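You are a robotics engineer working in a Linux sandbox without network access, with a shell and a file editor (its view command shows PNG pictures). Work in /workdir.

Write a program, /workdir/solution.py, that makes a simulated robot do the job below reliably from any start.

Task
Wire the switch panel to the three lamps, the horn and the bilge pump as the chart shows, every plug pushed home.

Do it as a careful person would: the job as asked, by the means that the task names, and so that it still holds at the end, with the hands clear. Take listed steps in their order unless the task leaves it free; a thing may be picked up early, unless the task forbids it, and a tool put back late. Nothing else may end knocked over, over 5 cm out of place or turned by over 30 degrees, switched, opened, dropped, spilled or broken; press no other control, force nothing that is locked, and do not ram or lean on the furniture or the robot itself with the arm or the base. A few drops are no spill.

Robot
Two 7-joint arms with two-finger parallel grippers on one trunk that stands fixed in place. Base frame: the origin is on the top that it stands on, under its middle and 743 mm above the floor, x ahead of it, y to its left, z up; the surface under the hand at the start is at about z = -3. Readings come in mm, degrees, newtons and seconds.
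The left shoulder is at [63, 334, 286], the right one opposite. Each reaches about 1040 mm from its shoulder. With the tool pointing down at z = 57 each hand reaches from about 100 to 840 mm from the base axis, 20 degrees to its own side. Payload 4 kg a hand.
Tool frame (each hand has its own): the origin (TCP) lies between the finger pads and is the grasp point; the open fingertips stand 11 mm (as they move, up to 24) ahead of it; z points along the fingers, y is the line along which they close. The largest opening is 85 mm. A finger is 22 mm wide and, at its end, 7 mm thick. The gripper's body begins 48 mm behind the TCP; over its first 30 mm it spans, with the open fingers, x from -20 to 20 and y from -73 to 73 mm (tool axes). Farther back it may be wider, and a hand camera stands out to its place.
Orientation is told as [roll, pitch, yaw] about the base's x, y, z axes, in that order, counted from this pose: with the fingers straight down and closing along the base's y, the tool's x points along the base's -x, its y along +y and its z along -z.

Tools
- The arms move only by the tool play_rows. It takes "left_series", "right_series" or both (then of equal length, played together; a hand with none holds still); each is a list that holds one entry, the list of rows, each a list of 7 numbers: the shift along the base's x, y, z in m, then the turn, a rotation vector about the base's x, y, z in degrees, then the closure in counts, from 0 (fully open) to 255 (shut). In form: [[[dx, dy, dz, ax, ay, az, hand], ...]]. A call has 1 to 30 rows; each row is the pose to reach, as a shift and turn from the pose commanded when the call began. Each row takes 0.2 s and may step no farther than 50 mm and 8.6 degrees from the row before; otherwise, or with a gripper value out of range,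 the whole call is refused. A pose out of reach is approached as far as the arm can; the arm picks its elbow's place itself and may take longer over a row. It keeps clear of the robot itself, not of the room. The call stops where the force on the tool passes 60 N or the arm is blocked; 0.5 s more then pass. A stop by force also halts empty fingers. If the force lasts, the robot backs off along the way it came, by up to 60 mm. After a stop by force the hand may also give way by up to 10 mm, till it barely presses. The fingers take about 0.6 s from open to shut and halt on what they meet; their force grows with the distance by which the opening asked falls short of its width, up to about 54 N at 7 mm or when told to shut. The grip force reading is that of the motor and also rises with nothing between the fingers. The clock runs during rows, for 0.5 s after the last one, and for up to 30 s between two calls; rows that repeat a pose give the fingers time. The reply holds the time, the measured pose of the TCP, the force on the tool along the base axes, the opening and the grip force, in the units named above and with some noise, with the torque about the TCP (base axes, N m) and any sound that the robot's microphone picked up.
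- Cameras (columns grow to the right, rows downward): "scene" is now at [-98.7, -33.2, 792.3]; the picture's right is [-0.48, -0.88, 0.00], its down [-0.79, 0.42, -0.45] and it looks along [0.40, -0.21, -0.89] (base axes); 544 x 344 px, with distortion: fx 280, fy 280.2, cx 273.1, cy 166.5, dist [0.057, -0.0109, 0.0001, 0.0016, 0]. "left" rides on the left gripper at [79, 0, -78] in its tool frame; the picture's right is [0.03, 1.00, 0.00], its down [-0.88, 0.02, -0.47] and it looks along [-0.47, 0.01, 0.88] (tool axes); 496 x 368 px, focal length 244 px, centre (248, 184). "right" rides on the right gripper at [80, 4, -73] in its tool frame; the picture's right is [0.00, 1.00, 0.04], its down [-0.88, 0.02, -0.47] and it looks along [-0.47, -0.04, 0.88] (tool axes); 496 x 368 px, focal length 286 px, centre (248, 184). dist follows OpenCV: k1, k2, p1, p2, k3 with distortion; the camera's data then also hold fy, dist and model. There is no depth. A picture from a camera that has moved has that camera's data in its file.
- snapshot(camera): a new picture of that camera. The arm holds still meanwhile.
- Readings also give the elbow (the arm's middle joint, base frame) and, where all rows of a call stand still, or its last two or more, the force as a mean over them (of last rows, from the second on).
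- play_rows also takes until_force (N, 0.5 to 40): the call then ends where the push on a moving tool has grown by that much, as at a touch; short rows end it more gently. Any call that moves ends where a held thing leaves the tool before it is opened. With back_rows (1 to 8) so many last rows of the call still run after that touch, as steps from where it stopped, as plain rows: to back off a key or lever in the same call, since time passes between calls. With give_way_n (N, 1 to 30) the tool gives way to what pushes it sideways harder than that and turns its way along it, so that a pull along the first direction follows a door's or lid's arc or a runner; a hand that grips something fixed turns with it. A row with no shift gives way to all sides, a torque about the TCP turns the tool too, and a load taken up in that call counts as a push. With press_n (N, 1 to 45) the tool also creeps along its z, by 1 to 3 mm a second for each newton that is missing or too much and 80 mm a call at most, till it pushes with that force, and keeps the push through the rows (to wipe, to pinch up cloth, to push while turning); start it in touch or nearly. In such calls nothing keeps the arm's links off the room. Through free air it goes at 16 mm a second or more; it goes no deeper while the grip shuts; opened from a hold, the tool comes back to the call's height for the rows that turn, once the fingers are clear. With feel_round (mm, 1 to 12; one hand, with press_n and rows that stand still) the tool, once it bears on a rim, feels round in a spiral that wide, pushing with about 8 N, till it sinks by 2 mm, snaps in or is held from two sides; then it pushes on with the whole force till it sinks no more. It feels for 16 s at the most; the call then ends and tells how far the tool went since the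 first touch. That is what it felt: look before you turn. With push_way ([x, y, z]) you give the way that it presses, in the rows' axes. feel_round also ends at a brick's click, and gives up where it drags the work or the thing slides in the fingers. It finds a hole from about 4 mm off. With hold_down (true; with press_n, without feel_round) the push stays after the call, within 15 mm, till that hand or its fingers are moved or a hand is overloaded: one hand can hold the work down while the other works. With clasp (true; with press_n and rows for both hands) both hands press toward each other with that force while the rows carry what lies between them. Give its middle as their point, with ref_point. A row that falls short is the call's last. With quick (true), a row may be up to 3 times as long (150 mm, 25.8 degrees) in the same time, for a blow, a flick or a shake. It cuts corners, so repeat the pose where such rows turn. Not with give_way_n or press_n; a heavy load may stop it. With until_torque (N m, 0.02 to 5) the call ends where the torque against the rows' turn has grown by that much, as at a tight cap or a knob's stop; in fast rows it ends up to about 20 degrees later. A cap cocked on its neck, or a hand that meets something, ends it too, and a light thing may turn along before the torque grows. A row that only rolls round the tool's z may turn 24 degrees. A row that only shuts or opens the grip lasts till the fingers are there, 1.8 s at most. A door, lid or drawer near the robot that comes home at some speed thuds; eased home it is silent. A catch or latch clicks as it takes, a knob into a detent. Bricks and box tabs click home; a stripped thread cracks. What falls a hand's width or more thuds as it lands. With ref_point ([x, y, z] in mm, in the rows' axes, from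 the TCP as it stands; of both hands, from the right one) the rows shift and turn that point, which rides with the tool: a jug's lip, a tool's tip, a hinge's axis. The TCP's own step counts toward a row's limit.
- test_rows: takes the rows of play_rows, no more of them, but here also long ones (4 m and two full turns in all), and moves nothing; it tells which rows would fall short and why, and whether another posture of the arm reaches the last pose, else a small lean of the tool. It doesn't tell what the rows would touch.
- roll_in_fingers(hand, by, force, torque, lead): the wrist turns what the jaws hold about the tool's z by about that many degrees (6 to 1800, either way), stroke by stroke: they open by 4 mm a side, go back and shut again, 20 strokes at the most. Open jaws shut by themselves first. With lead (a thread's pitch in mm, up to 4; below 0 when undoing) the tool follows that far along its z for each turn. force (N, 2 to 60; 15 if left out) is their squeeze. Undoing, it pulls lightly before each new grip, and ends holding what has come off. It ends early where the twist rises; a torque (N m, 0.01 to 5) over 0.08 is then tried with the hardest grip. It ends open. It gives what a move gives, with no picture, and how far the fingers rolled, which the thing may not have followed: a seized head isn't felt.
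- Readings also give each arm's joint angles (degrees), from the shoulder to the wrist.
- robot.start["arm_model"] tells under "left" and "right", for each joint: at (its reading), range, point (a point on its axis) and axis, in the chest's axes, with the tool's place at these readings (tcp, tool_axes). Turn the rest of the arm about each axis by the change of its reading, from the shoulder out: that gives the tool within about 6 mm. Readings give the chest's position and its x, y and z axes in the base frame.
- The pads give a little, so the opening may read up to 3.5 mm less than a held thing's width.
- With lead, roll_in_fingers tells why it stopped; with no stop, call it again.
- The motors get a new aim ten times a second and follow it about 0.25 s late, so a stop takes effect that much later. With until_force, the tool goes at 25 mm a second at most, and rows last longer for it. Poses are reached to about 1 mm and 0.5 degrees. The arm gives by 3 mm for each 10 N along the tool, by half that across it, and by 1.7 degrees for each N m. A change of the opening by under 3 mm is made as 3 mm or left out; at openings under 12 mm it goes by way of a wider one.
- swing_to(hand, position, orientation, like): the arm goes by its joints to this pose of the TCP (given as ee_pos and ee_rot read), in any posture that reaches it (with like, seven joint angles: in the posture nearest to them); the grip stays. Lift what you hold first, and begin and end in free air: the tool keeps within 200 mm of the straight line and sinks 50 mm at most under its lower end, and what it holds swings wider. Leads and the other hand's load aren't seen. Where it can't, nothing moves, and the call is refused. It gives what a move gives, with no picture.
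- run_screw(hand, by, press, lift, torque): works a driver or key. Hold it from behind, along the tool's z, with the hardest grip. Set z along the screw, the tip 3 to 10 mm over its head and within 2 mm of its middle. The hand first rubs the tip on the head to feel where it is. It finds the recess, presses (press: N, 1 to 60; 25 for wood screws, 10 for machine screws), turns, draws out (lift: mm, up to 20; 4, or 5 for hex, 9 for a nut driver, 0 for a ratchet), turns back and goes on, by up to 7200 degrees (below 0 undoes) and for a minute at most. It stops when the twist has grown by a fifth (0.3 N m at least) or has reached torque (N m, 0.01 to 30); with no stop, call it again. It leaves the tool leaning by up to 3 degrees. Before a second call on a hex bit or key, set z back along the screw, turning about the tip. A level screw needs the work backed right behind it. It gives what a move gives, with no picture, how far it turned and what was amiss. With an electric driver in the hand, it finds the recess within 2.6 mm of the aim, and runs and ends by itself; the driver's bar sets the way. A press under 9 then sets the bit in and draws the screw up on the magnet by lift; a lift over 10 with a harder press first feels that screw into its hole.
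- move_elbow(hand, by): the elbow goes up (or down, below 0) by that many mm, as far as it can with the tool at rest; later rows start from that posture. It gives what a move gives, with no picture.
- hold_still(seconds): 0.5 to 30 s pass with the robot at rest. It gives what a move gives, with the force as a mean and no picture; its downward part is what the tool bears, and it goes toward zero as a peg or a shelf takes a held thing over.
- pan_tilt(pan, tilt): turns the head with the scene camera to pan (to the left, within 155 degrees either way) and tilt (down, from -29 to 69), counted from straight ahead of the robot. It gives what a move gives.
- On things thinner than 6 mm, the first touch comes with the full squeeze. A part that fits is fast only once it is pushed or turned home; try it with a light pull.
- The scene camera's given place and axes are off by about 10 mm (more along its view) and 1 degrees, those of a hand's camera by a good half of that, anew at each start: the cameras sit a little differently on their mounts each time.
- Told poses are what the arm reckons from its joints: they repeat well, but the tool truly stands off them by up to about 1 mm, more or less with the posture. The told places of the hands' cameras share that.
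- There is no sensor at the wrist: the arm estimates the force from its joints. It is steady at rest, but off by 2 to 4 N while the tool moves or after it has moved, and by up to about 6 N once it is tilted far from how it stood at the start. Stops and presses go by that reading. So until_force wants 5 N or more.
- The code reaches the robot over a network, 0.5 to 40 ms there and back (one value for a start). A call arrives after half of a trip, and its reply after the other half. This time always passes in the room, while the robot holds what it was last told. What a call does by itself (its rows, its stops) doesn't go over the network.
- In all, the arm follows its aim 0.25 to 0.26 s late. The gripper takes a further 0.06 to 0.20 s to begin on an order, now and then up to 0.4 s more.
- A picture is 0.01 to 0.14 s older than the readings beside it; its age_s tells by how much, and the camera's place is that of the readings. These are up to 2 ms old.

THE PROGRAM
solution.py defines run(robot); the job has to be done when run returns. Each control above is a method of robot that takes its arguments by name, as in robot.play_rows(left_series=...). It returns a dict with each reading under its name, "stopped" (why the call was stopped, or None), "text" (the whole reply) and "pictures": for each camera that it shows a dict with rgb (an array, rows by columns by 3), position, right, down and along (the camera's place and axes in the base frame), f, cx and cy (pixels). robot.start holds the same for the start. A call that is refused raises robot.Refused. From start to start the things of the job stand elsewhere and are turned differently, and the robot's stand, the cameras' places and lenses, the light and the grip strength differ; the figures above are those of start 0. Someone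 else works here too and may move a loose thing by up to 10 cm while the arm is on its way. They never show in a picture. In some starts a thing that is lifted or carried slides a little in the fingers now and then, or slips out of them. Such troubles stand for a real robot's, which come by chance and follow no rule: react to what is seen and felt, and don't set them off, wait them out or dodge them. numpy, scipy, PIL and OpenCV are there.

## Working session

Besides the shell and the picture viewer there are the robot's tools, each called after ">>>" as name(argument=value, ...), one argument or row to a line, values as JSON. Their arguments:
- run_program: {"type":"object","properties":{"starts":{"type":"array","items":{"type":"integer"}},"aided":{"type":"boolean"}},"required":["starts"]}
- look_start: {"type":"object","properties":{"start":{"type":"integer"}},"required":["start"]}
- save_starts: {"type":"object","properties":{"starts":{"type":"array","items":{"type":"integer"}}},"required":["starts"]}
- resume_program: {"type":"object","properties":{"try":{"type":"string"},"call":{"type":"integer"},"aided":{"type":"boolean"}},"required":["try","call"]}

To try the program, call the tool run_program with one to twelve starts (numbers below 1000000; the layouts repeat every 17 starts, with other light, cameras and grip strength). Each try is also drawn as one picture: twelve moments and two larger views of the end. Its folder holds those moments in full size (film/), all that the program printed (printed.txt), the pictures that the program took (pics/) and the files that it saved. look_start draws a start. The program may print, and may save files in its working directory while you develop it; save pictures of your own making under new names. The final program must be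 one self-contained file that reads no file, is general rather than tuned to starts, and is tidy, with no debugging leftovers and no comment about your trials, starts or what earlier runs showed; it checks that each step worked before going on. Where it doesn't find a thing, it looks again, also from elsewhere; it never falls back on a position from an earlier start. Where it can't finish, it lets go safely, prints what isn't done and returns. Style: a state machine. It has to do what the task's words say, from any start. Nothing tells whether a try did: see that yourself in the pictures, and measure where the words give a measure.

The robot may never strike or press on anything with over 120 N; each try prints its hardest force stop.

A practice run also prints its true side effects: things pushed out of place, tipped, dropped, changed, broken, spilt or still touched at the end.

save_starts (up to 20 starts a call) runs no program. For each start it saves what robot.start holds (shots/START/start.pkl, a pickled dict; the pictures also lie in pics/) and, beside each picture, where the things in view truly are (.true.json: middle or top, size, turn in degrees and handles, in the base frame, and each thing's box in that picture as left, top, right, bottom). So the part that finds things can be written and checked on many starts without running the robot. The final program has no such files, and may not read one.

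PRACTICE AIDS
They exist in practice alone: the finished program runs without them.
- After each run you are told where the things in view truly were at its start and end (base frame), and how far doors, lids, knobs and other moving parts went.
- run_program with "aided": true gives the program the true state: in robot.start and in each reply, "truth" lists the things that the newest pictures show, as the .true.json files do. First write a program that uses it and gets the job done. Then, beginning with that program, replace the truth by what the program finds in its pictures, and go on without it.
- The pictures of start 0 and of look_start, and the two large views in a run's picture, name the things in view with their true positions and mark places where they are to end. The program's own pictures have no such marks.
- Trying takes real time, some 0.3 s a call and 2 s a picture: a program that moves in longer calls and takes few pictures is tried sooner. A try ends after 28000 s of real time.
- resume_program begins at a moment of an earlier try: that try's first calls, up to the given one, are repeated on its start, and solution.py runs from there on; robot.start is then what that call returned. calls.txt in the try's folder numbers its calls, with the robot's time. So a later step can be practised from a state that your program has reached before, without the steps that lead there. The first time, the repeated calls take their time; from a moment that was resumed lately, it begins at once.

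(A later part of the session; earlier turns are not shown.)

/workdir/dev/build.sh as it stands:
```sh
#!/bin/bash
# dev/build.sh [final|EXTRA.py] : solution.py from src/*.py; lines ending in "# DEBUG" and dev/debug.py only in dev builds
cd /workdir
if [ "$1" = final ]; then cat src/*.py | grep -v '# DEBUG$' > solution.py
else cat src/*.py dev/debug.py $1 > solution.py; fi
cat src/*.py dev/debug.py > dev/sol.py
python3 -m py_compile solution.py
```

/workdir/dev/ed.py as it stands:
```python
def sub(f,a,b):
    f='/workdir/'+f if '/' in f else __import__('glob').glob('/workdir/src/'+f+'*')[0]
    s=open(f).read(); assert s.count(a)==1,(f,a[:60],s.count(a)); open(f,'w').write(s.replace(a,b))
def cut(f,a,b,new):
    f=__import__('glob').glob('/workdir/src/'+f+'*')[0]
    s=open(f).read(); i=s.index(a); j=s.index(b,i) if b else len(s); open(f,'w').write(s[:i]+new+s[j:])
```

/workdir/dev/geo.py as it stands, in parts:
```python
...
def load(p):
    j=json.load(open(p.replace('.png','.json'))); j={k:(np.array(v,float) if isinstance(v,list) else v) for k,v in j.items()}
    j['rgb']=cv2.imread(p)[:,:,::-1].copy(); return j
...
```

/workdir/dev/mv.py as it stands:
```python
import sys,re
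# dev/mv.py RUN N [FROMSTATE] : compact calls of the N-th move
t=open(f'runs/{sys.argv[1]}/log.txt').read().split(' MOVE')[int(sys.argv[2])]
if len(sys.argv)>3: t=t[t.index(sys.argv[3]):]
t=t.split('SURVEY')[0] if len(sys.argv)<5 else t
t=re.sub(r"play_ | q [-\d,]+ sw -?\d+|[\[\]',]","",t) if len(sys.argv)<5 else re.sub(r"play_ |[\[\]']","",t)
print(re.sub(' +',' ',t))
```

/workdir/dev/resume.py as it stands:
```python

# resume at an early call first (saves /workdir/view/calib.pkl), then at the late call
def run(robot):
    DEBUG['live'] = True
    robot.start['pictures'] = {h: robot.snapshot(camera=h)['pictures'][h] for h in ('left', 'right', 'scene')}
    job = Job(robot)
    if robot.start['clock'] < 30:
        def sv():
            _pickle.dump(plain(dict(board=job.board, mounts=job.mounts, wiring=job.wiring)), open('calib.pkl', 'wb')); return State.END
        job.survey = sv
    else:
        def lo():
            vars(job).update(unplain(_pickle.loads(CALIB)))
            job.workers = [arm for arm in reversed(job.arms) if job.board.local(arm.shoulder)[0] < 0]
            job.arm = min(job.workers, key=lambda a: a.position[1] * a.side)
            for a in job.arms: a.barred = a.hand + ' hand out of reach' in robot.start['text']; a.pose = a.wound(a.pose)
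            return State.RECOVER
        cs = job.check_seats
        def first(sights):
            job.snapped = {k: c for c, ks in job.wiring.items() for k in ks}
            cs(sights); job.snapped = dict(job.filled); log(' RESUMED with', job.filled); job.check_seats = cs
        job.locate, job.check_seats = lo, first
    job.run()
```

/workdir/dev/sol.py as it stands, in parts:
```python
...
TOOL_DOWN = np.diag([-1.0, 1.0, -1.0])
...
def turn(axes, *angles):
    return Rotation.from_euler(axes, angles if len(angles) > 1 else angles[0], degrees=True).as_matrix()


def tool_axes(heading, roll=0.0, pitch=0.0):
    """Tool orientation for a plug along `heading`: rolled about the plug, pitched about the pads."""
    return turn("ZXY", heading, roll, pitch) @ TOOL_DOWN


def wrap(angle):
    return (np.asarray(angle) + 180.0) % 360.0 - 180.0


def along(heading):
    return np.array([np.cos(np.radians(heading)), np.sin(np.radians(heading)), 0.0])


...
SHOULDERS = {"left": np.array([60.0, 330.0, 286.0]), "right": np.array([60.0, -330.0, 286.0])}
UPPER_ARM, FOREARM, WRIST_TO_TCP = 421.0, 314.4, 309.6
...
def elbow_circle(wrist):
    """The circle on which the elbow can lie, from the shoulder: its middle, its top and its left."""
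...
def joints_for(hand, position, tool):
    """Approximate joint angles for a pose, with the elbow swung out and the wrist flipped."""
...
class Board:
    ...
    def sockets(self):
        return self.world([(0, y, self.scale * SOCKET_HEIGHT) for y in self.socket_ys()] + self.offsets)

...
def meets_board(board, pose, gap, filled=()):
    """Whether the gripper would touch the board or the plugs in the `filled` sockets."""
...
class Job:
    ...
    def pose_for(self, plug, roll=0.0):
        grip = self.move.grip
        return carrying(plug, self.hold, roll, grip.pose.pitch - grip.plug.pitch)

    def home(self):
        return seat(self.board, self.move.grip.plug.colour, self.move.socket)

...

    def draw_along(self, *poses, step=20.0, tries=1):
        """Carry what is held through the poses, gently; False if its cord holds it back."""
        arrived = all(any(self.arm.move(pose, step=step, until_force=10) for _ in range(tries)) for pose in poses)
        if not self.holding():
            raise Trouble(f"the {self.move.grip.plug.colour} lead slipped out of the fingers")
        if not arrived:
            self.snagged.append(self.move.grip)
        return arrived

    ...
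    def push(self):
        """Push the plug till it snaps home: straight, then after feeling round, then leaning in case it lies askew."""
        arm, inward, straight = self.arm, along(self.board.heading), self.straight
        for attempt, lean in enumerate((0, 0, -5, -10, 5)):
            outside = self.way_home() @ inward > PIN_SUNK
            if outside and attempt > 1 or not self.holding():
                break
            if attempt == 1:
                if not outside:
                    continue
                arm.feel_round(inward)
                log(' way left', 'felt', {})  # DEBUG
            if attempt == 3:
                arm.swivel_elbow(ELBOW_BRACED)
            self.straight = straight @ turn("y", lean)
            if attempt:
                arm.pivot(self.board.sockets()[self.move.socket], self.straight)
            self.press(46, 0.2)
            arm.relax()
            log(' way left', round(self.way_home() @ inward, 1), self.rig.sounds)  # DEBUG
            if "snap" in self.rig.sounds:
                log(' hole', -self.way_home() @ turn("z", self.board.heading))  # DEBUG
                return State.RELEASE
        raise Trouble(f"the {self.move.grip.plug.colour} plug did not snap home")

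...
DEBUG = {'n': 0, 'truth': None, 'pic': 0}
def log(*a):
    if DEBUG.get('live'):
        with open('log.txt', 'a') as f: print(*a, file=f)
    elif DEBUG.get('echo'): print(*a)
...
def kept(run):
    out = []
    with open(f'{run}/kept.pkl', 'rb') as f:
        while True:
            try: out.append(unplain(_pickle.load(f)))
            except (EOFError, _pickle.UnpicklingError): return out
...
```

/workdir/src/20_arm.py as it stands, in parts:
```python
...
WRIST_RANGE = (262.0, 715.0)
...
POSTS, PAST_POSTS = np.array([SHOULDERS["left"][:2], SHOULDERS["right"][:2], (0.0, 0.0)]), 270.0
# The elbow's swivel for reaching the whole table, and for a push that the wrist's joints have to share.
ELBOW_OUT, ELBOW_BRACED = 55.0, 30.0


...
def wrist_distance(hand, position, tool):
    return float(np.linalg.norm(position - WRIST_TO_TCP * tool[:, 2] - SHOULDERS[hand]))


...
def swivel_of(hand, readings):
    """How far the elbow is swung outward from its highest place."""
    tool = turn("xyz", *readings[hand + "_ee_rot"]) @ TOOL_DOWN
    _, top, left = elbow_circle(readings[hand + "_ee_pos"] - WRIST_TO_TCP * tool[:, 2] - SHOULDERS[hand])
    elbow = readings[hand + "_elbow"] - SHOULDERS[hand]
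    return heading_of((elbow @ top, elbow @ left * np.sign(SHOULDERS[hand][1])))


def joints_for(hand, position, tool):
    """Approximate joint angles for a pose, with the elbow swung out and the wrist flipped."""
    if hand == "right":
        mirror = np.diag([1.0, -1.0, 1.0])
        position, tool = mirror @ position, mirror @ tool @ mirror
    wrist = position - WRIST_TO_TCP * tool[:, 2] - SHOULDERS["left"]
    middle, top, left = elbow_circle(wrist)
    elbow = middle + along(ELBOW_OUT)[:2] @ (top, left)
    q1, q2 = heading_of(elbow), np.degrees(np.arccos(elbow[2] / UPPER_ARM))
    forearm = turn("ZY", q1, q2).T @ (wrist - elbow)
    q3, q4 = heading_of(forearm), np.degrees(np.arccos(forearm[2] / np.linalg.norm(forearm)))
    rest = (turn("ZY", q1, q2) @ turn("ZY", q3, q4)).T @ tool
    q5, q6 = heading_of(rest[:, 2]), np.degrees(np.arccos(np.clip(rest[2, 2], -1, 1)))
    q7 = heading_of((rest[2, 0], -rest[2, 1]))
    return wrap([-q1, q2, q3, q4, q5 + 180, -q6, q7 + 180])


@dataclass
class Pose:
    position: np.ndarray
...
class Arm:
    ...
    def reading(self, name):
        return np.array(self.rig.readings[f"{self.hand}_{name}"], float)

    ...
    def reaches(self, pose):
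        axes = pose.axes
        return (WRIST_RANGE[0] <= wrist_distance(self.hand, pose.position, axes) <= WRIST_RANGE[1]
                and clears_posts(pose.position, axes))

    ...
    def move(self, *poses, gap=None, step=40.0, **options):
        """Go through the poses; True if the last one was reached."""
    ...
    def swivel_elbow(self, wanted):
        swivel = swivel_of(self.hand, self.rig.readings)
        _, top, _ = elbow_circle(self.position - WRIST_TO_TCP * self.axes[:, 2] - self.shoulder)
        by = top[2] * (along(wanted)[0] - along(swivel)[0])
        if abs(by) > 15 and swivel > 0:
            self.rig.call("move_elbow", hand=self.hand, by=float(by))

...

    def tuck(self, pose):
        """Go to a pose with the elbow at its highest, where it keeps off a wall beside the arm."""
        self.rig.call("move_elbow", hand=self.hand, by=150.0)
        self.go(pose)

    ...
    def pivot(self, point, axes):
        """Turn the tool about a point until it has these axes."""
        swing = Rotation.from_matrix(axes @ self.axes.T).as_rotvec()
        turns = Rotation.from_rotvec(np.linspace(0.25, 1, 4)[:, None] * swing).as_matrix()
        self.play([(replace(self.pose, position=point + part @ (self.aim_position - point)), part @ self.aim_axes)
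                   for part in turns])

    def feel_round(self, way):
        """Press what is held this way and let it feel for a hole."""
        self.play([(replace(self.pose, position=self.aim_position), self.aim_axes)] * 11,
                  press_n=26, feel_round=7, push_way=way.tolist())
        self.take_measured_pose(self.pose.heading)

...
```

```bash
cd /workdir && cat > dev/kin.py <<'EOF'
import pickle,numpy as np
from scipy.spatial.transform import Rotation as R
S=pickle.load(open('/workdir/shots/0/start.pkl','rb'))
def chain(h,q):
    m=S['arm_model'][h]; P=np.array(m['point'],float); A=np.array(m['axis'],float); tcp=np.array(m['tcp'],float); T=np.array(m['tool_axes'],float)
    for i in range(7):
        r=R.from_rotvec(A[i]/np.linalg.norm(A[i])*(q[i]-m['at'][i]),degrees=True)
        P[i+1:]=P[i]+r.apply(P[i+1:]-P[i]) if i<6 else P[i+1:]; A[i+1:]=r.apply(A[i+1:]) if i<6 else A[i+1:]
        tcp=P[i]+r.apply(tcp-P[i]); T=r.apply(T)
    return P,A,tcp,T
def torques(h,q,F):
    P,A,tcp,T=chain(h,q); p=tcp+16*T[2]
    return np.einsum('ij,ij->i',np.cross(p-P,F),A)/1000
EOF
python3 - <<'EOF'
import sys,re,glob; sys.path.insert(0,'dev')
from kin import *
np.set_printoptions(precision=1,suppress=True,linewidth=200)
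pat=re.compile(r'#(\d+) t\S+ play_ (\w) \[(.*?)\] \[(.*?)\] F \[(.*?)\] g \S+ q (\S+) sw (\S+)(.*)')
rows=[]; 
for f in sorted(glob.glob('runs/04[04]_*/log.txt')+glob.glob('runs/038_*/log.txt')):
    t=open(f).read(); snaps=[]
    for seg in t.split('\nPUSH\n')[1:]:
        seg=re.split(r'\n(?:RELEASE|TROUBLE)',seg)[0]
        parts=seg.split(' way left')
        for k,part in enumerate(parts[:-1]):
            ms=[pat.search(l) for l in part.splitlines()]; ms=[m for m in ms if m]
            if not ms: continue
            Fs=[np.array(eval(m[5])) for m in ms]; i=int(np.argmax([np.hypot(*F[:2]) for F in Fs])); m=ms[i]
            h='left' if m[2]=='l' else 'right'; tq=torques(h,eval(m[6]),Fs[i])
            snap='snap' in part
            if snap: snaps.append(f"{np.hypot(*Fs[i][:2]):.0f}{'*'*k}")
            if 'blocked' in part and k in (0,3): rows.append((f[5:-8],k,h[0],m[7],Fs[i],tq[4:6],snap))
    print(f[5:-8],int(f[14:-8])%17,*snaps)
for r in rows[:26]: print(*r)
EOF
```

```text
038_start68017 0 9 20 14 11 10 13 13 14 14 8
038_start68040 6 26 31 29 31 26 26 27 29 31 28
038_start68065 14 29** 30 33 29 28 28 31 29 30 28
038_start68070 2 24 17 17 14* 19 19 18 19 19 16
038_start68089 4 7 7 7 6 7 6 9 6 12
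038_start69802 0 19 30 25 27 26 18* 28 27 16 37*
038_start69825 6 6 6 9 10 10 9 8 17
038_start69850 14 27 20 25 28 28 27 28 30 26 21
038_start69856 3 13 15 9 14 11 12 11 12 15 12
038_start69881 11 14 8 12 12 9 14 7 7 8 9
038_start69900 13 21 23 21 19 24 20 26 24 21 25
038_start69920 16 15 16 18 20 19 14 19 34 20 12
040_start85017 0 35 27 37 29 28 28 38*** 32 29 33
040_start86734 0 21 24 21 22 23 24 21 25 20 16
040_start86757 6 26 23 31 29 25 24* 24 29 31 19
040_start86782 14 23 16 18 15 22 20 16 19 12 17
040_start86786 1 8 12 8 12 11 10 12 8 13
040_start86807 5 31 26 33** 28 27 30* 26 24 27 26
040_start86826 7 8 6 11 7 9 5 9 38 10 7
040_start86844 8 22 19 27 28 24 33* 29 26 28 27
040_start86862 9 5 11 12 7 15 11* 14 8 8 16
040_start86880 10 11 6 12 6 9
040_start86899 12 5 12 5 31 24 11 5 4 11 6
040_start86936 15 13 10 13 12 12 11 12 14 15 12
044_start146971 6 24 30 25 26 24 23* 30 24 24 27
044_start213816 7 28 26 35** 31 33 27 27 30 29 27
044_start267328 3 18 15 19 13 10 16 14 23 12 11
044_start267852 0 7 10* 9 9 9 6 14 7 16 4
044_start339610 1 26 25 26 24 27 30 30*** 35 20 21
044_start439891 16 31 31 29 24 30* 25 25 26 25 27
044_start472155 14 33 22 20 18 19 18 21 20 16 14
044_start49415 13 30 24 11 34 18 22 23 17 20 25
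044_start596374 14 17 14 14 12 12 12 16 33 13 14
044_start620808 2 32 19 29 28 31 23 21 22 24 25
044_start798664 4 24 19 26 22 18 20 27 27 25 26
044_start977403 5 12 12 11 9 9 11 15 14 13 10
038_start68065 0 l 46 [-7.  30.4  3.7] [ 5.2 -8.3] False
038_start68070 0 l 52 [-4.1 32.7  0.6] [  1.1 -10.7] False
038_start69802 0 l 43 [-34.2   3.    0. ] [-9.9 -2. ] False
038_start69802 0 r 59 [-29.8  -4.2   1.8] [-9.4 -2.3] False
038_start69802 3 r 36 [-35.8  -5.    1.9] [-10.2  -5.3] False
038_start69802 0 l 50 [-36.7   2.    0.2] [-9.4 -2.7] False
038_start69850 0 l 67 [-11.9  33.6   2.9] [-6.8 -9.2] False
040_start85017 0 l 58 [-31.6   0.5   2.6] [-9.6  0.9] False
040_start85017 3 l 36 [-37.9   1.1   0.8] [-9.8 -3.6] True
040_start86734 0 r 40 [-35.8  -2.    2.3] [-9.1 -1.4] False
040_start86734 0 r 47 [-34.6   1.3   0.7] [-9.5  0.3] False
040_start86734 3 r 35 [-39.6  -1.    0. ] [-9.6 -4.2] False
040_start86757 0 r 42 [-40.8   7.7   1.5] [-9.2  0.3] False
040_start86807 0 r 55 [-44.   -8.3  -1.2] [-9.7 -9.6] False
040_start86807 0 r 58 [-29.1 -13.1   3.2] [-9.4 -3.8] False
040_start86826 0 r 40 [-37.    7.1   1.3] [-9.9 -0. ] True
040_start86844 0 r 46 [-32.9   4.9  -0.8] [-9.2  1.7] False
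040_start86862 0 r 35 [-40.1  -3.2   1.2] [-9.8 -3.3] False
044_start146971 0 l 56 [-28.2  11.1   3.1] [-8.8 -4.2] False
044_start213816 0 l 53 [-35.5  11.3   2.7] [-9.3 -6. ] False
044_start267852 0 l 40 [-42.   -0.8   3.4] [-9.5 -3.4] False
044_start339610 0 l 64 [-30.8   5.6   3.5] [-9.5 -3.6] False
044_start439891 0 r 62 [-29.9   5.5  -1.5] [-9.4  2.1] False
044_start620808 0 l 63 [-5.6 27.   0.1] [-1.8 -8.8] False
044_start620808 3 l 31 [-1.2 28.5  0.2] [ 2.1 -8.9] False
044_start620808 0 l 49 [-2.6 29.   2. ] [ 0.1 -9.5] False
```

```bash
cd /workdir; cat > dev/t_brace.py <<'EOF'
import sys,re,glob; sys.path.insert(0,'/workdir/dev')
import numpy as np, sol
from sol import *
np.set_printoptions(precision=0,suppress=True,linewidth=200)
pat=re.compile(r'#(\d+) t\S+ play_ (\w) \[(.*?)\] \[(.*?)\] F \[(.*?)\] g \S+ q (\S+) sw (\S+)(.*)')
def cap(h,p,tool,inward,sw):
    wrist=p-WRIST_TO_TCP*tool[:,2]-SHOULDERS[h]
    mid,top,left=elbow_circle(wrist); e=mid+along(sw)[:2]@(top,left*np.sign(SHOULDERS[h][1]))
    f=wrist-e; f/=np.linalg.norm(f); a=np.cross(f,tool[:,2]); a/=np.linalg.norm(a); M=np.cross(tool[:,2],inward)
    sol.ELBOW_OUT=sw; q=joints_for(h,p,tool)
    return 28.2/max(abs(M@f),abs(M@a)),q,e+SHOULDERS[h]
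P=[]
for f in sorted(glob.glob('/workdir/runs/04[04]_*/log.txt')+glob.glob('/workdir/runs/038_*/log.txt')):
    for seg in open(f).read().split('\nPUSH\n')[1:]:
        m=pat.search(seg); h='left' if m[2]=='l' else 'right'; rot=eval(m[4]); tool=turn('xyz',*rot)@TOOL_DOWN
        P.append((f[14:-8],h,np.array(eval(m[3])),tool,along(Rotation.from_matrix(tool@TOOL_DOWN).as_euler('ZXY',degrees=True)[0]),float(m[7]),np.array(eval(m[6]))))
if __name__=='__main__':
    SW=np.arange(15,111,10); out=[]
    for n,h,p,tool,inw,sw,q in P:
        c=[cap(h,p,tool,inw,s) for s in SW]; c0=cap(h,p,tool,inw,sw)
        ok=np.array([abs(x[1][4])<168 and 15<-x[1][5]<112 and abs(x[1][2])<168 and x[1][1]<120 for x in c])
        cs=np.array([x[0] for x in c])*ok
        out.append((cs[SW<=85].max(),cs.max(),c0[0],n,h[0],p,sw,cs,abs(wrap(np.abs(c0[1])-np.abs(q))).max(),SW[cs.argmax()]))
    print(len(out),SW)
    for k in (2,0,1): print(np.percentile([o[k] for o in out],[0,5,25,50,75]))
    print('q err',np.percentile([o[8] for o in out],[50,95,100]))
    for o in sorted(out,key=lambda o:o[0])[:60:4]: print(*o[3:8])
EOF
python3 dev/t_brace.py
```

```text
374 [ 15  25  35  45  55  65  75  85  95 105]
[28. 28. 30. 32. 35.]
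[30. 31. 36. 42. 49.]
[30. 31. 36. 42. 49.]
q err [2. 3. 4.]
038_start69850 l [392. -30.  49.] 52.0 [30. 29. 28. 28. 29. 29. 30. 30. 30. 30.]
044_start596374 l [392. -34.  48.] 48.0 [30. 28. 28. 28. 29. 29. 30. 30. 30. 30.]
038_start68089 l [436.  -4.  48.] 47.0 [29. 28. 28. 29. 29. 30. 30. 30. 31. 31.]
044_start620808 l [441. -21.  45.] 63.0 [31. 29. 28. 28. 28. 29. 29. 29. 29. 29.]
038_start68070 l [442. -24.  47.] 63.0 [31. 29. 28. 28. 28. 28. 29. 29. 29. 29.]
044_start620808 l [443. -29.  46.] 48.0 [31. 29. 28. 28. 28. 28. 29. 29. 29. 29.]
038_start68065 l [442. -26.  51.] 40.0 [31. 29. 28. 28. 28. 28. 29. 29. 29. 29.]
040_start86880 r [413. 297.  54.] 66.0 [32. 31. 30. 30. 29. 29. 29. 29. 29. 29.]
038_start69881 r [402. 316.  50.] 60.0 [32. 31. 30. 30. 29. 29. 29. 28. 28. 28.]
040_start86862 r [398. 277.  50.] 54.0 [32. 31. 30. 30. 29. 29. 29. 29. 29. 29.]
040_start86782 l [343. -40.  52.] 60.0 [29. 28. 29. 29. 30. 31. 32. 32. 33. 33.]
038_start68065 l [342. -37.  49.] 61.0 [29. 28. 29. 29. 30. 31. 32. 32. 33. 33.]
038_start68070 l [490. -19.  47.] 50.0 [32. 30. 29. 29. 28. 28. 28. 28. 28. 28.]
044_start596374 l [492. -24.  49.] 49.0 [33. 30. 29. 29. 28. 28. 28. 28. 28. 28.]
044_start339610 l [ 406. -247.   55.] 64.0 [33. 32. 30. 30. 29. 29. 28. 28. 29. 29.]
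```

```bash
cd /workdir && grep -n "def roll_at" -B1 -A14 src/60_plan.py; grep -n "^def carrying" -A8 src/60_plan.py; grep -n "ROLLS" src/*.py | head; cat > dev/t_brace2.py <<'EOF'
import sys; sys.path.insert(0,'/workdir/dev')
from t_brace import *
for RM,S0,S1 in ((20,25,75),(20,20,80),(24,25,75),(16,20,80)):
    out=[]
    for n,h,p,tool,inw,sw,q in P[::2]:
        hd,r0,pt=Rotation.from_matrix(tool@TOOL_DOWN).as_euler('ZXY',degrees=True); best=(0,)
        for r in list(np.linspace(-RM,RM,5))+[r0]:
            T=tool_axes(hd,r,pt)
            if not (WRIST_RANGE[0]<=wrist_distance(h,p,T)<=WRIST_RANGE[1]+3): continue
            for s in np.arange(S0,S1+1,10):
                c,qq,e=cap(h,p,T,inw,s)
                if abs(qq[4])<165 and 15<-qq[5]<110 and abs(qq[2])<168 and qq[1]<120 and c>best[0]: best=(round(c),round(r),s,n,h[0],p,round(r0),qq)
        out.append(best)
    print(RM,S0,S1,np.percentile([o[0] for o in out],[0,2,5,10,25,50]))
    if RM==20 and S0==20:
        for o in sorted(out,key=lambda o:o[0])[:20:2]: print(*o)
EOF
python3 dev/t_brace2.py
```

```text
70-
71:def roll_at(arm, board, plug, hold, pitch):
72-    """The least roll with which the arm brings a held plug to this place, or None."""
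73-    for roll in sorted(range(-48, 49, 3), key=abs):
74-        pose = carrying(plug, hold, roll, pitch)
75-        if all(arm.reaches(pose.shifted(by * along(plug.heading))) for by in (6, -22)):
76-            return None if meets_board(board, pose, 26.0) else roll
77-    return None
78-
79-
80-class Planner:
81-    """Chooses the next move from a survey, avoiding grips like those that were `tried` before or got `snagged`."""
82-
83-    def __init__(self, survey, arms, wiring, filled, tried, snagged):
84-        self.survey, self.board, self.arms = survey, survey.board, arms
85-        self.wiring, self.filled, self.tried, self.snagged = wiring, filled, tried, snagged
66:def carrying(plug, hold, roll, pitch):
67-    """The tool's pose that puts a held plug here; `hold` is the plug's middle in the tool frame."""
68-    return Pose(plug.position - tool_axes(plug.heading, roll, pitch) @ hold, plug.heading, roll, pitch)
69-
70-
71-def roll_at(arm, board, plug, hold, pitch):
72-    """The least roll with which the arm brings a held plug to this place, or None."""
73-    for roll in sorted(range(-48, 49, 3), key=abs):
74-        pose = carrying(plug, hold, roll, pitch)
20 25 75 [33. 33. 35. 36. 43. 51.]
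20 20 80 [34. 34. 35. 37. 44. 52.]
34 -20 40 038_start68065 l [490. -11.  52.] 0 [  10.   64.  -45.   67. -156.  -73.   35.]
34 -20 30 038_start69850 l [442. -27.  49.] 0 [  19.   60.  -35.   71. -164.  -70.   35.]
34 -20 30 044_start620808 l [443. -27.  42.] 0 [  19.   60.  -35.   71. -163.  -70.   34.]
34 -20 30 044_start620808 l [443. -29.  46.] 0 [  19.   60.  -35.   71. -164.  -70.   34.]
35 -20 30 038_start68089 l [527.  19.  49.] 0 [  13.   64.  -34.   60. -164.  -76.   36.]
36 20 80 038_start68065 l [392. -32.  50.] 0 [ 16.  78. -88. 108. -85. -97. -39.]
36 20 70 040_start86782 l [392. -32.  52.] 0 [ 17.  71. -80. 107. -90. -88. -39.]
36 20 70 044_start472155 l [392. -32.  50.] 0 [ 16.  71. -80. 108. -90. -88. -39.]
36 20 80 044_start596374 l [392. -34.  48.] 0 [ 16.  78. -87. 107. -85. -97. -39.]
37 20 60 044_start620808 l [394. -28.  44.] 0 [ 18.  65. -71. 108. -93. -79. -39.]
24 25 75 [34. 35. 36. 38. 44. 52.]
16 20 80 [33. 33. 34. 36. 41. 50.]
```

```bash
cd /workdir && python3 - <<'EOF'
import sys; sys.path.insert(0,'dev')
from ed import *
sub('20','''# The elbow's swivel for reaching the whole table, and for a push that the wrist's joints have to share.
ELBOW_OUT, ELBOW_BRACED = 55.0, 30.0
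''','''# The elbow's swivel for reaching the whole table, and how far each joint may go either way, with some room left.
ELBOW_OUT, JOINT_ENDS = 55.0, (167, 120, 167, 141, 167, 110, 167)
''')
sub('20','''def joints_for(hand, position, tool):''','''def joints_for(hand, position, tool, swivel=ELBOW_OUT):''')
sub('20','''along(ELBOW_OUT)[:2] @ (top, left)''','''along(swivel)[:2] @ (top, left)''')
sub('20','''@dataclass
class Pose:''','''def wrist_load(joints):
    """The share of a push along the tool's x that the more loaded of the wrist's two bending joints bears."""
    bend, twist = np.radians(joints[5:])
    return max(abs(np.cos(twist)), abs(np.sin(twist) * np.sin(bend)))


@dataclass
class Pose:''')
sub('20','''    def tuck(self, pose):''','''    def strongest(self, poses):
        """The pose, near the first one, and the elbow's swivel with which the wrist can push hard."""
        def cost(choice):
            pose, swivel = choice
            joints = joints_for(self.hand, pose.position, pose.axes, swivel)
            cramped = (np.abs(joints) > JOINT_ENDS).any() or joints[5] > -15
            change = abs(pose.roll - poses[0].roll) + abs(swivel - ELBOW_OUT) / 3
            return cramped + max(wrist_load(joints), 0.7) + change / 1000
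        return min(itertools.product(poses, range(25, 76, 5)), key=cost)

    def tuck(self, pose):''')
sub('20','''        turns = Rotation.from_rotvec(np.linspace(0.25, 1, 4)[:, None] * swing).as_matrix()
''','''        rows = max(4, int(np.degrees(np.linalg.norm(swing)) / 3))
        turns = Rotation.from_rotvec(np.linspace(1 / rows, 1, rows)[:, None] * swing).as_matrix()
''')
sub('70','''    def draw_along(self''','''    def brace(self):
        """Roll the tool round the held plug and swivel the elbow, so that no joint of the wrist bears a push alone."""
        now, *rolled = [self.pose_for(self.home(), roll) for roll in (self.arm.pose.roll, *range(-24, 25, 6))]
        pose, swivel = self.arm.strongest([now] + [pose for pose in rolled if self.arm.reaches(pose)
                                                   and not meets_board(self.board, pose, 26.0)])
        self.arm.pivot(self.board.sockets()[self.move.socket], pose.axes)
        self.arm.swivel_elbow(swivel)
        log(' way left', f"brace r{pose.roll:.0f} sw{swivel}/{swivel_of(self.arm.hand, self.rig.readings):.0f} {28.2 / wrist_load(self.arm.reading('joint angles')):.0f}N", {})  # DEBUG
        return pose.axes

    def draw_along(self''')
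sub('70','''        """Push the plug till it snaps home: straight, then after feeling round, then leaning in case it lies askew."""''','''        """Push the plug till it snaps home: straight, then braced and feeling round, then leaning if it lies askew."""''')
sub('70','''            if attempt == 1:
                if not outside:
                    continue
                arm.feel_round(inward)
                log(' way left', 'felt', {})  # DEBUG
            if attempt == 3:
                arm.swivel_elbow(ELBOW_BRACED)
''','''            if attempt == 1:
                straight = self.brace()
                if outside:
                    arm.feel_round(inward)
                    log(' way left', 'felt', {})  # DEBUG
''')
EOF
dev/build.sh; python3 dev/mv.py 044_start620808 14 | cut -c1-150 | head -24; grep '#531' runs/044_start620808/log.txt | cut -c130-; cat dev/rbuild.sh; ls dev
```

```text
 -5.0 l b(-143-2518 h-58 p0 L0.85) w15 a-4 g29 r0 p0 c1.0 -> 8
GRASP
 #525 t847.2 l 420.8 78.8 152.9 7.2 5.6 -118.1 F 0.8 -0.8 0.7 g 29.3 
 #526 t849.1 l 228.8 72.7 76.4 0.3 0.0 -141.1 F 1.3 -0.3 2.0 g 29.3 
 fit b(-143-2518 h-58 p0 L0.92) 
 #528 t850.0 l 229.4 72.6 68.4 0.3 -0.1 -141.0 F 1.2 -0.1 0.8 g 29.3 
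 #529 t852.5 l 229.3 73.2 18.2 -0.2 0.3 -141.0 F 2.7 0.2 1.3 g 29.3 until_force 
 #530 t854.0 l 229.2 72.3 18.3 0.0 0.1 -141.1 F 1.1 -3.5 2.4 g 15.5 
CARRY
 #531 t855.2 l 230.4 71.8 29.1 0.1 0.2 -141.9 F 1.1 -1.4 1.3 g 14.8 until_force stopped in row 1 (left hand): the force on the tool passed its limit a
 #532 t857.5 l 228.6 71.9 72.7 0.4 0.1 -140.6 F -0.2 -3.1 -0.6 g 15.3 until_force 
 #533 t858.2 l 229.1 71.7 73.8 0.5 -0.1 -140.4 F -0.7 -4.5 -2.4 g 15.3 until_force 
 #534 t862.2 l 280.8 15.8 70.3 -0.9 -0.1 -86.9 F -0.4 -1.8 -2.3 g 14.8 until_force stopped in row 9 (left hand): the held thing left the tool; the com
 #535 t863.2 l 280.0 15.8 71.3 -0.8 -0.1 -87.2 F -1.7 -2.7 -0.7 g 14.8 until_force stopped in row 1 (left hand): the force on the tool changed by as m
TROUBLE the cord holds the plug back
RECOVER
LAY_DOWN
 #536 t864.0 l 280.0 15.6 71.2 -0.9 0.0 -87.6 F -10.0 -5.7 1.0 g 14.8 until_force stopped in row 1 (left hand): the force on the tool changed by as mu
 #537 t865.1 l 281.0 16.4 71.0 -0.4 -0.1 -86.1 F 1.1 -0.4 0.1 g 23.9 
 #538 t871.9 l 282.1 17.2 231.3 -0.4 -0.2 -86.1 F -0.9 -0.8 -0.3 g 23.7 until_force 

_force'] stopped in row 1 (left hand): the force on the tool passed its limit at 60 N (the readings are from after the  
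#!/bin/bash
# dev/rbuild.sh [runs/NNN_startX/calib.pkl]
cd /workdir; cp dev/resume.py /tmp/resume.py
[ -n "$1" ] && python3 -c "print('CALIB =', open('$1','rb').read())" >> /tmp/resume.py
dev/build.sh /tmp/resume.py
build.sh
collect.py
crop.py
data7.py
debug.py
e_elbow.py
ed.py
ev.py
ev.sh
exp_base.py
exp_stuck.py
forces.py
geo.py
inject.py
ins.py
kin.py
loops.py
mont.py
mv.py
plateau.py
plateau2.py
rbuild.sh
replay.py
resume.py
sol.py
sum.py
sv.py
t1.py
t_all.py
t_board.py
t_brace.py
t_brace2.py
t_chart.py
t_chart2.py
t_close.py
t_col.py
t_first.py
t_fuzz.py
t_hue.py
t_lay.py
t_margin.py
t_p2.py
t_p3.py
t_pale.py
t_plan0.py
t_plug.py
t_rect.py
t_ring.py
t_ringstat.py
t_sight.py
t_stand.py
t_tilt.py
t_way.py
top.py
tugs.py
twins.py
whites.py
x1.py
x2.py
```

```bash
cd /workdir && ls runs/044_start620808/pics | grep png | awk -F_ '$1>520 && $1<600' | tr '\n' ' '; python3 - <<'EOF'
import sys; sys.path.insert(0,'dev')
from sol import *
from PIL import Image
K=kept('runs/044_start620808')
c=[k for k in K if k['tag']=='close' and 520<k['n']<535][0]
s=[k for k in K if k['tag']=='survey' and k['n']>538][0]
print(s.keys())
W=Image.new('RGB',(3*496,368))
for i,v in enumerate([c['view']]+list(s['views'][:2])):
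    W.paste(Image.fromarray(np.asarray(v.rgb).astype('uint8')),(496*i,0))
W.save('view/last.png')
EOF
cat dev/resume.py dev/inject.py
```

```text
527_left.png 533_left.png 535_left.png 537_left.png 539_left.png 543_left.png 553_left.png 568_left.png 571_left.png 573_left.png 575_left.png 578_left.png 592_left.png 594_left.png 596_left.png 598_left.png dict_keys(['tag', 'n', 'truth', 'views', 'board', 'filled', 'wiring', 'tried', 'snagged', 'workers', 'mounts', 'hand'])

# resume at an early call first (saves /workdir/view/calib.pkl), then at the late call
def run(robot):
    DEBUG['live'] = True
    robot.start['pictures'] = {h: robot.snapshot(camera=h)['pictures'][h] for h in ('left', 'right', 'scene')}
    job = Job(robot)
    if robot.start['clock'] < 30:
        def sv():
            _pickle.dump(plain(dict(board=job.board, mounts=job.mounts, wiring=job.wiring)), open('calib.pkl', 'wb')); return State.END
        job.survey = sv
    else:
        def lo():
            vars(job).update(unplain(_pickle.loads(CALIB)))
            job.workers = [arm for arm in reversed(job.arms) if job.board.local(arm.shoulder)[0] < 0]
            job.arm = min(job.workers, key=lambda a: a.position[1] * a.side)
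            for a in job.arms: a.barred = a.hand + ' hand out of reach' in robot.start['text']; a.pose = a.wound(a.pose)
            return State.RECOVER
        cs = job.check_seats
        def first(sights):
            job.snapped = {k: c for c, ks in job.wiring.items() for k in ks}
            cs(sights); job.snapped = dict(job.filled); log(' RESUMED with', job.filled); job.check_seats = cs
        job.locate, job.check_seats = lo, first
    job.run()

_N = {'release': 0, 'carry': 0, 'push': 0}
_release, _carry, _push = Job.release, Job.carry, Job.push
def _rel(self):
    _N['release'] += 1
    if _N['release'] in (1, 2, 5, 6):
        s = self.rig.sounds; self.rig.sounds = ''; st = self.straight
        try: _push(self)
        except Trouble: pass
        self.arm.pivot(self.board.sockets()[self.move.socket], st); self.arm.relax()
        log(' INJECT all pushes', self.rig.sounds); self.rig.sounds += s
    if _N['release'] in (3, 7):
        for k in range(14):
            self.arm.nudge(-1.5 * along(self.board.heading))
            if 'pop' in self.rig.sounds: break
        self.arm.relax()
        for k in range(4):
            want = self.way_home() @ along(self.board.heading) - 5.5
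            if want > 0.5: self.arm.nudge(want * along(self.board.heading))
        self.arm.relax()
        log(' INJECT left at', self.rig.sounds, self.way_home() @ along(self.board.heading))
    return _release(self)
Job.release = _rel
```

View /workdir/view/last.png

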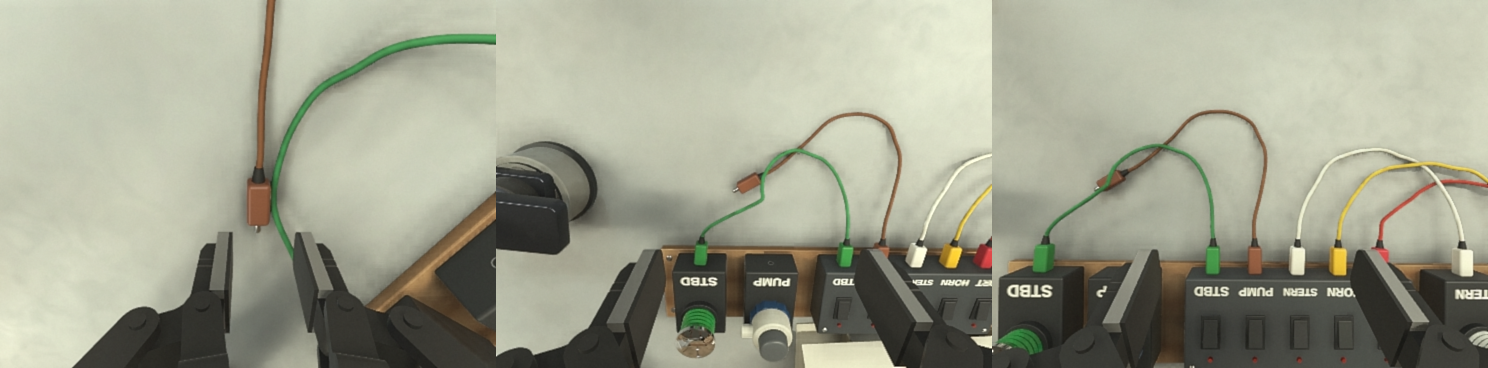

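```bash
cd /workdir; sed -n 1,64p src/60_plan.py; sed -n 80,175p src/60_plan.py
```

```text
# ---------------------------------------------------------------------------- planning

CORD_LENGTH, CORD_WIDTH = 330.0, 2 * CORD_RADIUS + 2
GRIP_DEPTH, HOVER = 18.5, 58.0
SETTLING = (-1.0, 0.0, 0.7)  # How a plug shifts as the pads close on it, in tool axes.
LOOP_MARGIN = 30.0  # A plug this far from a wired lead's loop lies free.
# Places of the fingers along a plug: those that leave its front free to go home, and those that only move it.
FIRM_OFFSETS, LOOSE_OFFSETS = (-4.0, 0.0, -8.0, -12.0), (-4.0, 2.0, 8.0, 14.0, -10.0, -15.0, -19.0)
LEANS = sorted(itertools.product(range(-32, 33, 4), (0, -5, 5, -10, 10, -20, 20, -30, 30)),
               key=lambda lean: np.hypot(1.5 * lean[0], lean[1]))


@dataclass
class Grip:
    """A way to take a plug, or a piece of cord given in the form of a plug."""
    arm: Arm
    plug: Plug
    pose: Pose
    gap: float
    cost: float
    width: float

    @property
    def on_cord(self):
        return self.width == CORD_WIDTH

    @property
    def hold(self):
        return (self.plug.position - self.pose.position) @ self.pose.axes * (1, 0, 1)


@dataclass
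class Move:
    """What to do next: a grip, and the socket to take the plug to or else the place to lift or drag it to."""
    cost: float
    grip: Grip
    socket: int = None
    place: Plug = None
    dragged: bool = False


def distance_to(points, places):
    """How far each place is from the nearest of the points, as seen from above."""
    return cKDTree(points[:, :2]).query(places[..., :2])[0]


def gripper_points(pose, gap):
    """Points along the edges of the gripper's solids."""
    solids = np.array(gripper_solids(pose.position, pose.axes, gap))
    shares = np.linspace(0, 1, 8)[:, None, None, None]
    return np.vstack([solids[0], (solids[1:, :4] * shares + solids[1:, 4:] * (1 - shares)).reshape(-1, 3)])


def meets_board(board, pose, gap, filled=()):
    """Whether the gripper would touch the board or the plugs in the `filled` sockets."""
    x, y, z = board.local(gripper_points(pose, gap)).T
    steps = ((PLANK[0][0] - 1.5, PLANK[2][1] + 2), (-1.5, BLOCK_TOP * board.scale + 3), (36, 122))
    beside = (y > PLANK[1][0]) & (y < PLANK[1][1])
    at_plug = (np.abs(y[:, None] - board.socket_ys()[list(filled)]) < 14).any(axis=1)
    return any((beside & (x > front) & (z < top)).any() for front, top in steps) or (
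        at_plug & (x > -42) & (z < SOCKET_HEIGHT + 12)).any()

class Planner:
    """Chooses the next move from a survey, avoiding grips like those that were `tried` before or got `snagged`."""

    def __init__(self, survey, arms, wiring, filled, tried, snagged):
        self.survey, self.board, self.arms = survey, survey.board, arms
        self.wiring, self.filled, self.tried, self.snagged = wiring, filled, tried, snagged
        self.cords = {colour: self.cord_points(colour, (3, 11, 19, 27, 35)) for colour in COLOURS}
        self.ends = survey.plugs + [end for colour in COLOURS for end in self.hidden_end(colour)]

    def count(self, colour):
        """How many of a lead's plugs are home."""
        return list(self.filled.values()).count(colour)

    def outside_loop(self, colour, points):
        """How far points lie outside the patch of table that a lead hangs over once it is wired."""
        ends = self.board.socket_ys()[list(self.wiring[colour])]
        sag = 0.4 * np.sqrt(max(CORD_LENGTH ** 2 - np.ptp(ends) ** 2, 0))
        x, y, _ = np.moveaxis(self.board.local(points), -1, 0)
        return np.maximum(BOOT_END - BODY_END - sag - x, np.abs(y - ends.mean()) - np.ptp(ends) / 2)

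    def seated(self, colour):
        return [seat(self.board, colour, socket) for socket in self.wiring[colour] if socket in self.filled]

    def cord_points(self, colour, heights):
        points = np.vstack([grid[self.survey.agreed(colour, grid) > 0.6] for grid in map(self.survey.layer, heights)])
        return points[self.board.local(points)[:, 0] < PLANK[0][0] - 8]

    def known(self, colour):
        return [plug for plug in self.survey.plugs if plug.colour == colour] + self.seated(colour)

    def along_cord(self, plug):
        """Points of a plug's cord, and how far along the cord each lies from the plug."""
        points = self.cord_points(plug.colour, (CORD_RADIUS, 8, 14, 20, 27, 35))
        for known in self.known(plug.colour):
            points = points[np.linalg.norm((points - known.position)[:, :2], axis=1) > -BOOT_END]
        points = np.vstack([plug.boot, points[::1 + len(points) // 1500]])
        hops = distance_matrix(points[:, :2], points[:, :2]) + 0.01
        ways = csgraph.dijkstra(hops * (1 + 2 * ramp(hops, 8, 30)), indices=0)
        return points[1:], ways[1:]

    def hidden_end(self, colour):
        """The likeliest place of a plug that is not seen, if any: where its colour lies thick at the cord's far end."""
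        known = self.known(colour)
        if len(known) == 2:
            return []
        if known:
            points, ways = self.along_cord(known[0])
        else:
            points = self.cord_points(colour, (CORD_RADIUS, 8, 14))
            ways = CORD_LENGTH + self.board.local(points)[:, 0]
        thickness = (distance_matrix(points, points) < 10).sum(axis=1)
        order = np.argsort((np.minimum(ways, CORD_LENGTH) + 3 * thickness) * (ways < 1.6 * CORD_LENGTH))
        return [Plug(colour, point, self.board.heading) for point in points[order[-1:]]]

    def obstacles(self, plug, width):
        """Points about a plug or a piece of cord: those the fingers must miss, and cords that they may press on."""
        local = np.moveaxis(np.mgrid[3:49:5, -36:34:1.5, -33:34:1.5], 0, -1)[..., (1, 2, 0)]
        points = np.append(plug.position[:2], self.board.origin[2]) + local @ turn("z", plug.heading).T
        others = [other for other in self.survey.plugs if other is not plug]
        known = plug.solids(width / 2 + 3) + [other.solids(BODY_HALF + 1)[0] for other in others]
        low, high = points[:3], points[3:]
        cords = [low[self.survey.agreed("taken", low, without=known) > 0.6]]
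        cords += [high[self.survey.agreed(colour, high) > 0.5] for colour in set(self.filled.values()) - {plug.colour}]
        hard = [np.zeros((0, 3))] + [other.surface() for other in others]
        stiff_tail = box(np.arange(BOOT_END - 20, BOOT_END, 3), (-CORD_RADIUS, CORD_RADIUS), (0,))
        hard += [home.world(stiff_tail) for colour in COLOURS for home in self.seated(colour)]
        return np.vstack(hard + cords if width == CORD_WIDTH else hard), np.vstack(cords)

    def covered(self, plug):
        """Whether a plug is hidden or another lead's cord runs over it."""
        if not plug.likeness:
            return True
        top = plug.world(box(np.arange(-12, 13, 1.5), np.arange(-4.5, 5, 1.5), (BODY_HALF,)))
        over = top + np.arange(2, 30, 4)[:, None, None] * UP
        return any((self.survey.agreed(colour, over) > 0.7).sum() > 5
                   and any((sight.at(colour, top[None]) > 0.8).sum() > 5 for sight in self.survey.sights)
                   for colour in COLOURS if colour != plug.colour)

    def placement(self, arm, plug, width, offsets, lean, obstacles):
        """The best grip with the tool at this lean, or None where the fingers find no room."""
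        roll, pitch = lean[0], lean[1] + plug.pitch
        axes, grips = tool_axes(plug.heading, roll, pitch), []
        floors, overreach = ((0.8,), -0.5) if width == CORD_WIDTH else ((1.8, 2 * CORD_RADIUS + 0.6), 2.0)

        def clearance(points, tcp, gap):
            x, y, z = ((points - tcp) @ axes).T
            above = finger_reach(gap) - z
            return np.maximum(np.abs(x) - 11, np.abs(y) - gap / 2 - 7 - 0.12 * above)[above > -3].min(initial=8.0)

        for offset, left, right in itertools.product(offsets, (7.0, 4.5, 2.5), (7.0, 4.5, 2.5)):
            gap = width + left + right
            middle = plug.position + offset * plug.frame[:, 0] + (left - right) / 2 * axes[:, 1]
            room = middle[2] - self.board.origin[2] - np.abs(axes[2, :2]) @ (11, gap / 2 + 7)
            depths = [max(GRIP_DEPTH, finger_reach(width) + (room - floor) / axes[2, 2]) for floor in floors]
            hard, soft = (clearance(points, middle - depths[0] * axes[:, 2], gap) for points in obstacles)
            depth = depths[-1 if soft < 1 else 0]
```

```bash
cd /workdir && grep -n "^class Survey" -A62 src/50_leads.py; grep -n "^class Sight" -A42 src/50_leads.py
```

```text
163:class Survey:
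164-    """What several sights show of the table before the board."""
165-
166-    def __init__(self, sights, board, seated):
167-        self.sights, self.board = sights, board
168-        self.plugs = [plug for colour in COLOURS for plug in self.find_plugs(colour, seated)]
169-
170-    def agreed(self, name, points, unseen=0.0, without=()):
171-        """The least value of a map among the nearer sights that show each point clear of the solids `without`."""
172-        values = np.array([sight.at(name, points) for sight in self.sights])
173-        away = np.array([np.linalg.norm((points - sight.view.position)[..., :2], axis=-1) for sight in self.sights])
174-        values[away > np.where(np.isnan(values), np.inf, away).min(axis=0) + 190] = np.nan
175-        for sight, value in zip(self.sights, values) if len(without) else ():
176-            value[sight.view.sample(sight.view.outline(without).astype(np.float32), points) > 0.5] = np.nan
177-        return np.nan_to_num(np.fmin.reduce(values), nan=unseen)
178-
179-    def layer(self, height, cell=2.0):
180-        return self.board.world(lattice((-14, 540, height), (-cell, 0, 0), (0, -cell, 0),
181-                                        int(380 / cell), int(1000 / cell)))
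182-
183-    def find_plugs(self, colour, seated):
184-        """The loose plugs of a colour; `seated` holds the plugs that are known to be in sockets."""
185-        known = [plug for plug in seated if plug.colour == colour]
186-        middles = []
187-        for height in BODY_HALF + np.array([0.0, 7.0, 15.0, 22.0, 29.0]) if len(known) < 2 else ():
188-            grid = self.layer(height)
189-            filled = cv2.blur(self.agreed(BODY_MAPS[colour], grid + (BODY_HALF - 1) * UP), (5, 5))
190-            middles += list(grid[filled > 0.55][::1 if height == BODY_HALF else 3])
191-        if not middles:
192-            return []
193-        middles = np.array(middles[::1 + len(middles) // 1000])
194-        headings = np.tile(np.arange(0.0, 360.0, 15.0), len(middles))
195-        middles = np.repeat(middles, 24, axis=0)
196-        scores = plug_likeness(self.sights, colour, middles, turn("z", headings), self.board.scale)
197-        scores -= 0.08 * (self.board.local(middles)[:, 2] > BODY_HALF + 1)
198-        found = []
199-
200-        def unexplained(points):
201-            bodies = [plug.solids(BODY_HALF + 1)[0] for plug in known + found]
202-            return self.agreed(BODY_MAPS[colour], points[None] + (BODY_HALF - 1) * UP, without=bodies)[0] > 0.4
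203-
204-        for _ in range(4):
205-            scores *= unexplained(middles)
206-            best = scores.argmax()
207-            if scores[best] < 0.4 or len(known + found) == 2:
208-                break
209-            scores[np.linalg.norm(middles - middles[best], axis=-1) < 10] = 0
210-            plug = max((fit_plug(self.sights, self.board, Plug(colour, middles[best], headings[best] + about))
211-                        for about in (0, 180)), key=lambda fit: fit.likeness)
212-            if plug.likeness > 0.55 and unexplained(plug.world(box((-8, 0, 8), (0,), (0,)))).sum() > 1:
213-                found.append(plug)
214-        return found
13:class Sight:
14-    """A hand camera's view, sorted into maps of the leads' colours and of what is dark; NaN where hidden."""
15-
16-    def __init__(self, view, board, hidden_value=np.nan):
17-        self.view = view
18-        rgb = cv2.GaussianBlur(view.rgb.astype(np.float32), (0, 0), 0.6)
19-        hidden = behind_fingers(view, 0.5)
20-        on_board = view.outline([board.world(box((PLANK[0][0] - 1, 600), PLANK[1], PLANK[2])), *board.blocks()])
21-        table = view.outline([board.world(box((-300, -20), (-340, 430), (0,)))]) & ~hidden
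22-        rgb /= np.median(rgb[table if table.sum() > 500 else ~hidden], axis=0)
23-        tint = tint_of(rgb)
24-        vividness = np.linalg.norm(tint, axis=-1) * ramp(rgb.max(axis=-1), 0.25, 0.45)
25-        hue = np.degrees(np.arctan2(tint[..., 1], tint[..., 0]))
26-        hue += 20 * np.minimum(vividness, 1) ** 2 * (np.abs(hue + 30) < 20)  # Brown is never as vivid as red.
27-        grey = rgb.mean(axis=-1)
28-        bare = ((vividness < 0.13) & (grey > 0.55) & ~hidden & ~on_board).astype(np.float32)
29-        around = (cv2.blur(grey * bare, (45, 45)) + 1e-3) / (cv2.blur(bare, (45, 45)) + 1e-3)
30-        window = 2 * int(min(28 * view.focal[0] / (view.position[2] - board.origin[2]), 60)) + 1
31-        level = cv2.medianBlur(np.clip(160 * np.where(bare > 0, grey, around), 1, 255).astype(np.uint8), window)
32-        shade = grey * 160 / level
33-        maps = {colour: (low < hue) * (hue <= high) * ramp(vividness, *span)
34-                for colour, ((low, high), span) in HUES.items()}
35-        ridge = cv2.morphologyEx(cv2.GaussianBlur(shade, (0, 0), 0.6), cv2.MORPH_TOPHAT, np.ones((9, 9)))
36-        thin_line = cv2.dilate(ramp(ridge, 0.04, 0.1) * ramp(shade, 1.0, 1.06), np.ones((2, 2)))
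37-        maps["bright"] = ramp(shade, 1.09, 1.25) * ramp(vividness, 0.24, 0.12)
38-        maps["white"] = np.maximum(maps["bright"], thin_line * ramp(vividness, 0.24, 0.12))
39-        taken = np.max([*maps.values(), 2 * cv2.blur(maps["bright"] ** 2, (3, 3))], axis=0)
40-        maps["taken"] = np.where(on_board, np.nan, taken)
41-        maps["dark"] = ramp(shade, 0.7, 0.48) * ramp(vividness, 0.5, 0.25)
42-        self.maps = {name: np.where(hidden, hidden_value, image).astype(np.float32) for name, image in maps.items()}
43-
44-    def at(self, name, points):
45-        return self.view.sample(self.maps[name], points, np.nan)
46-
47-
48-@dataclass
49-class Plug:
50-    colour: str
51-    position: np.ndarray
52-    heading: float
53-    pitch: float = 0.0
54-    likeness: float = 0.0
55-
```

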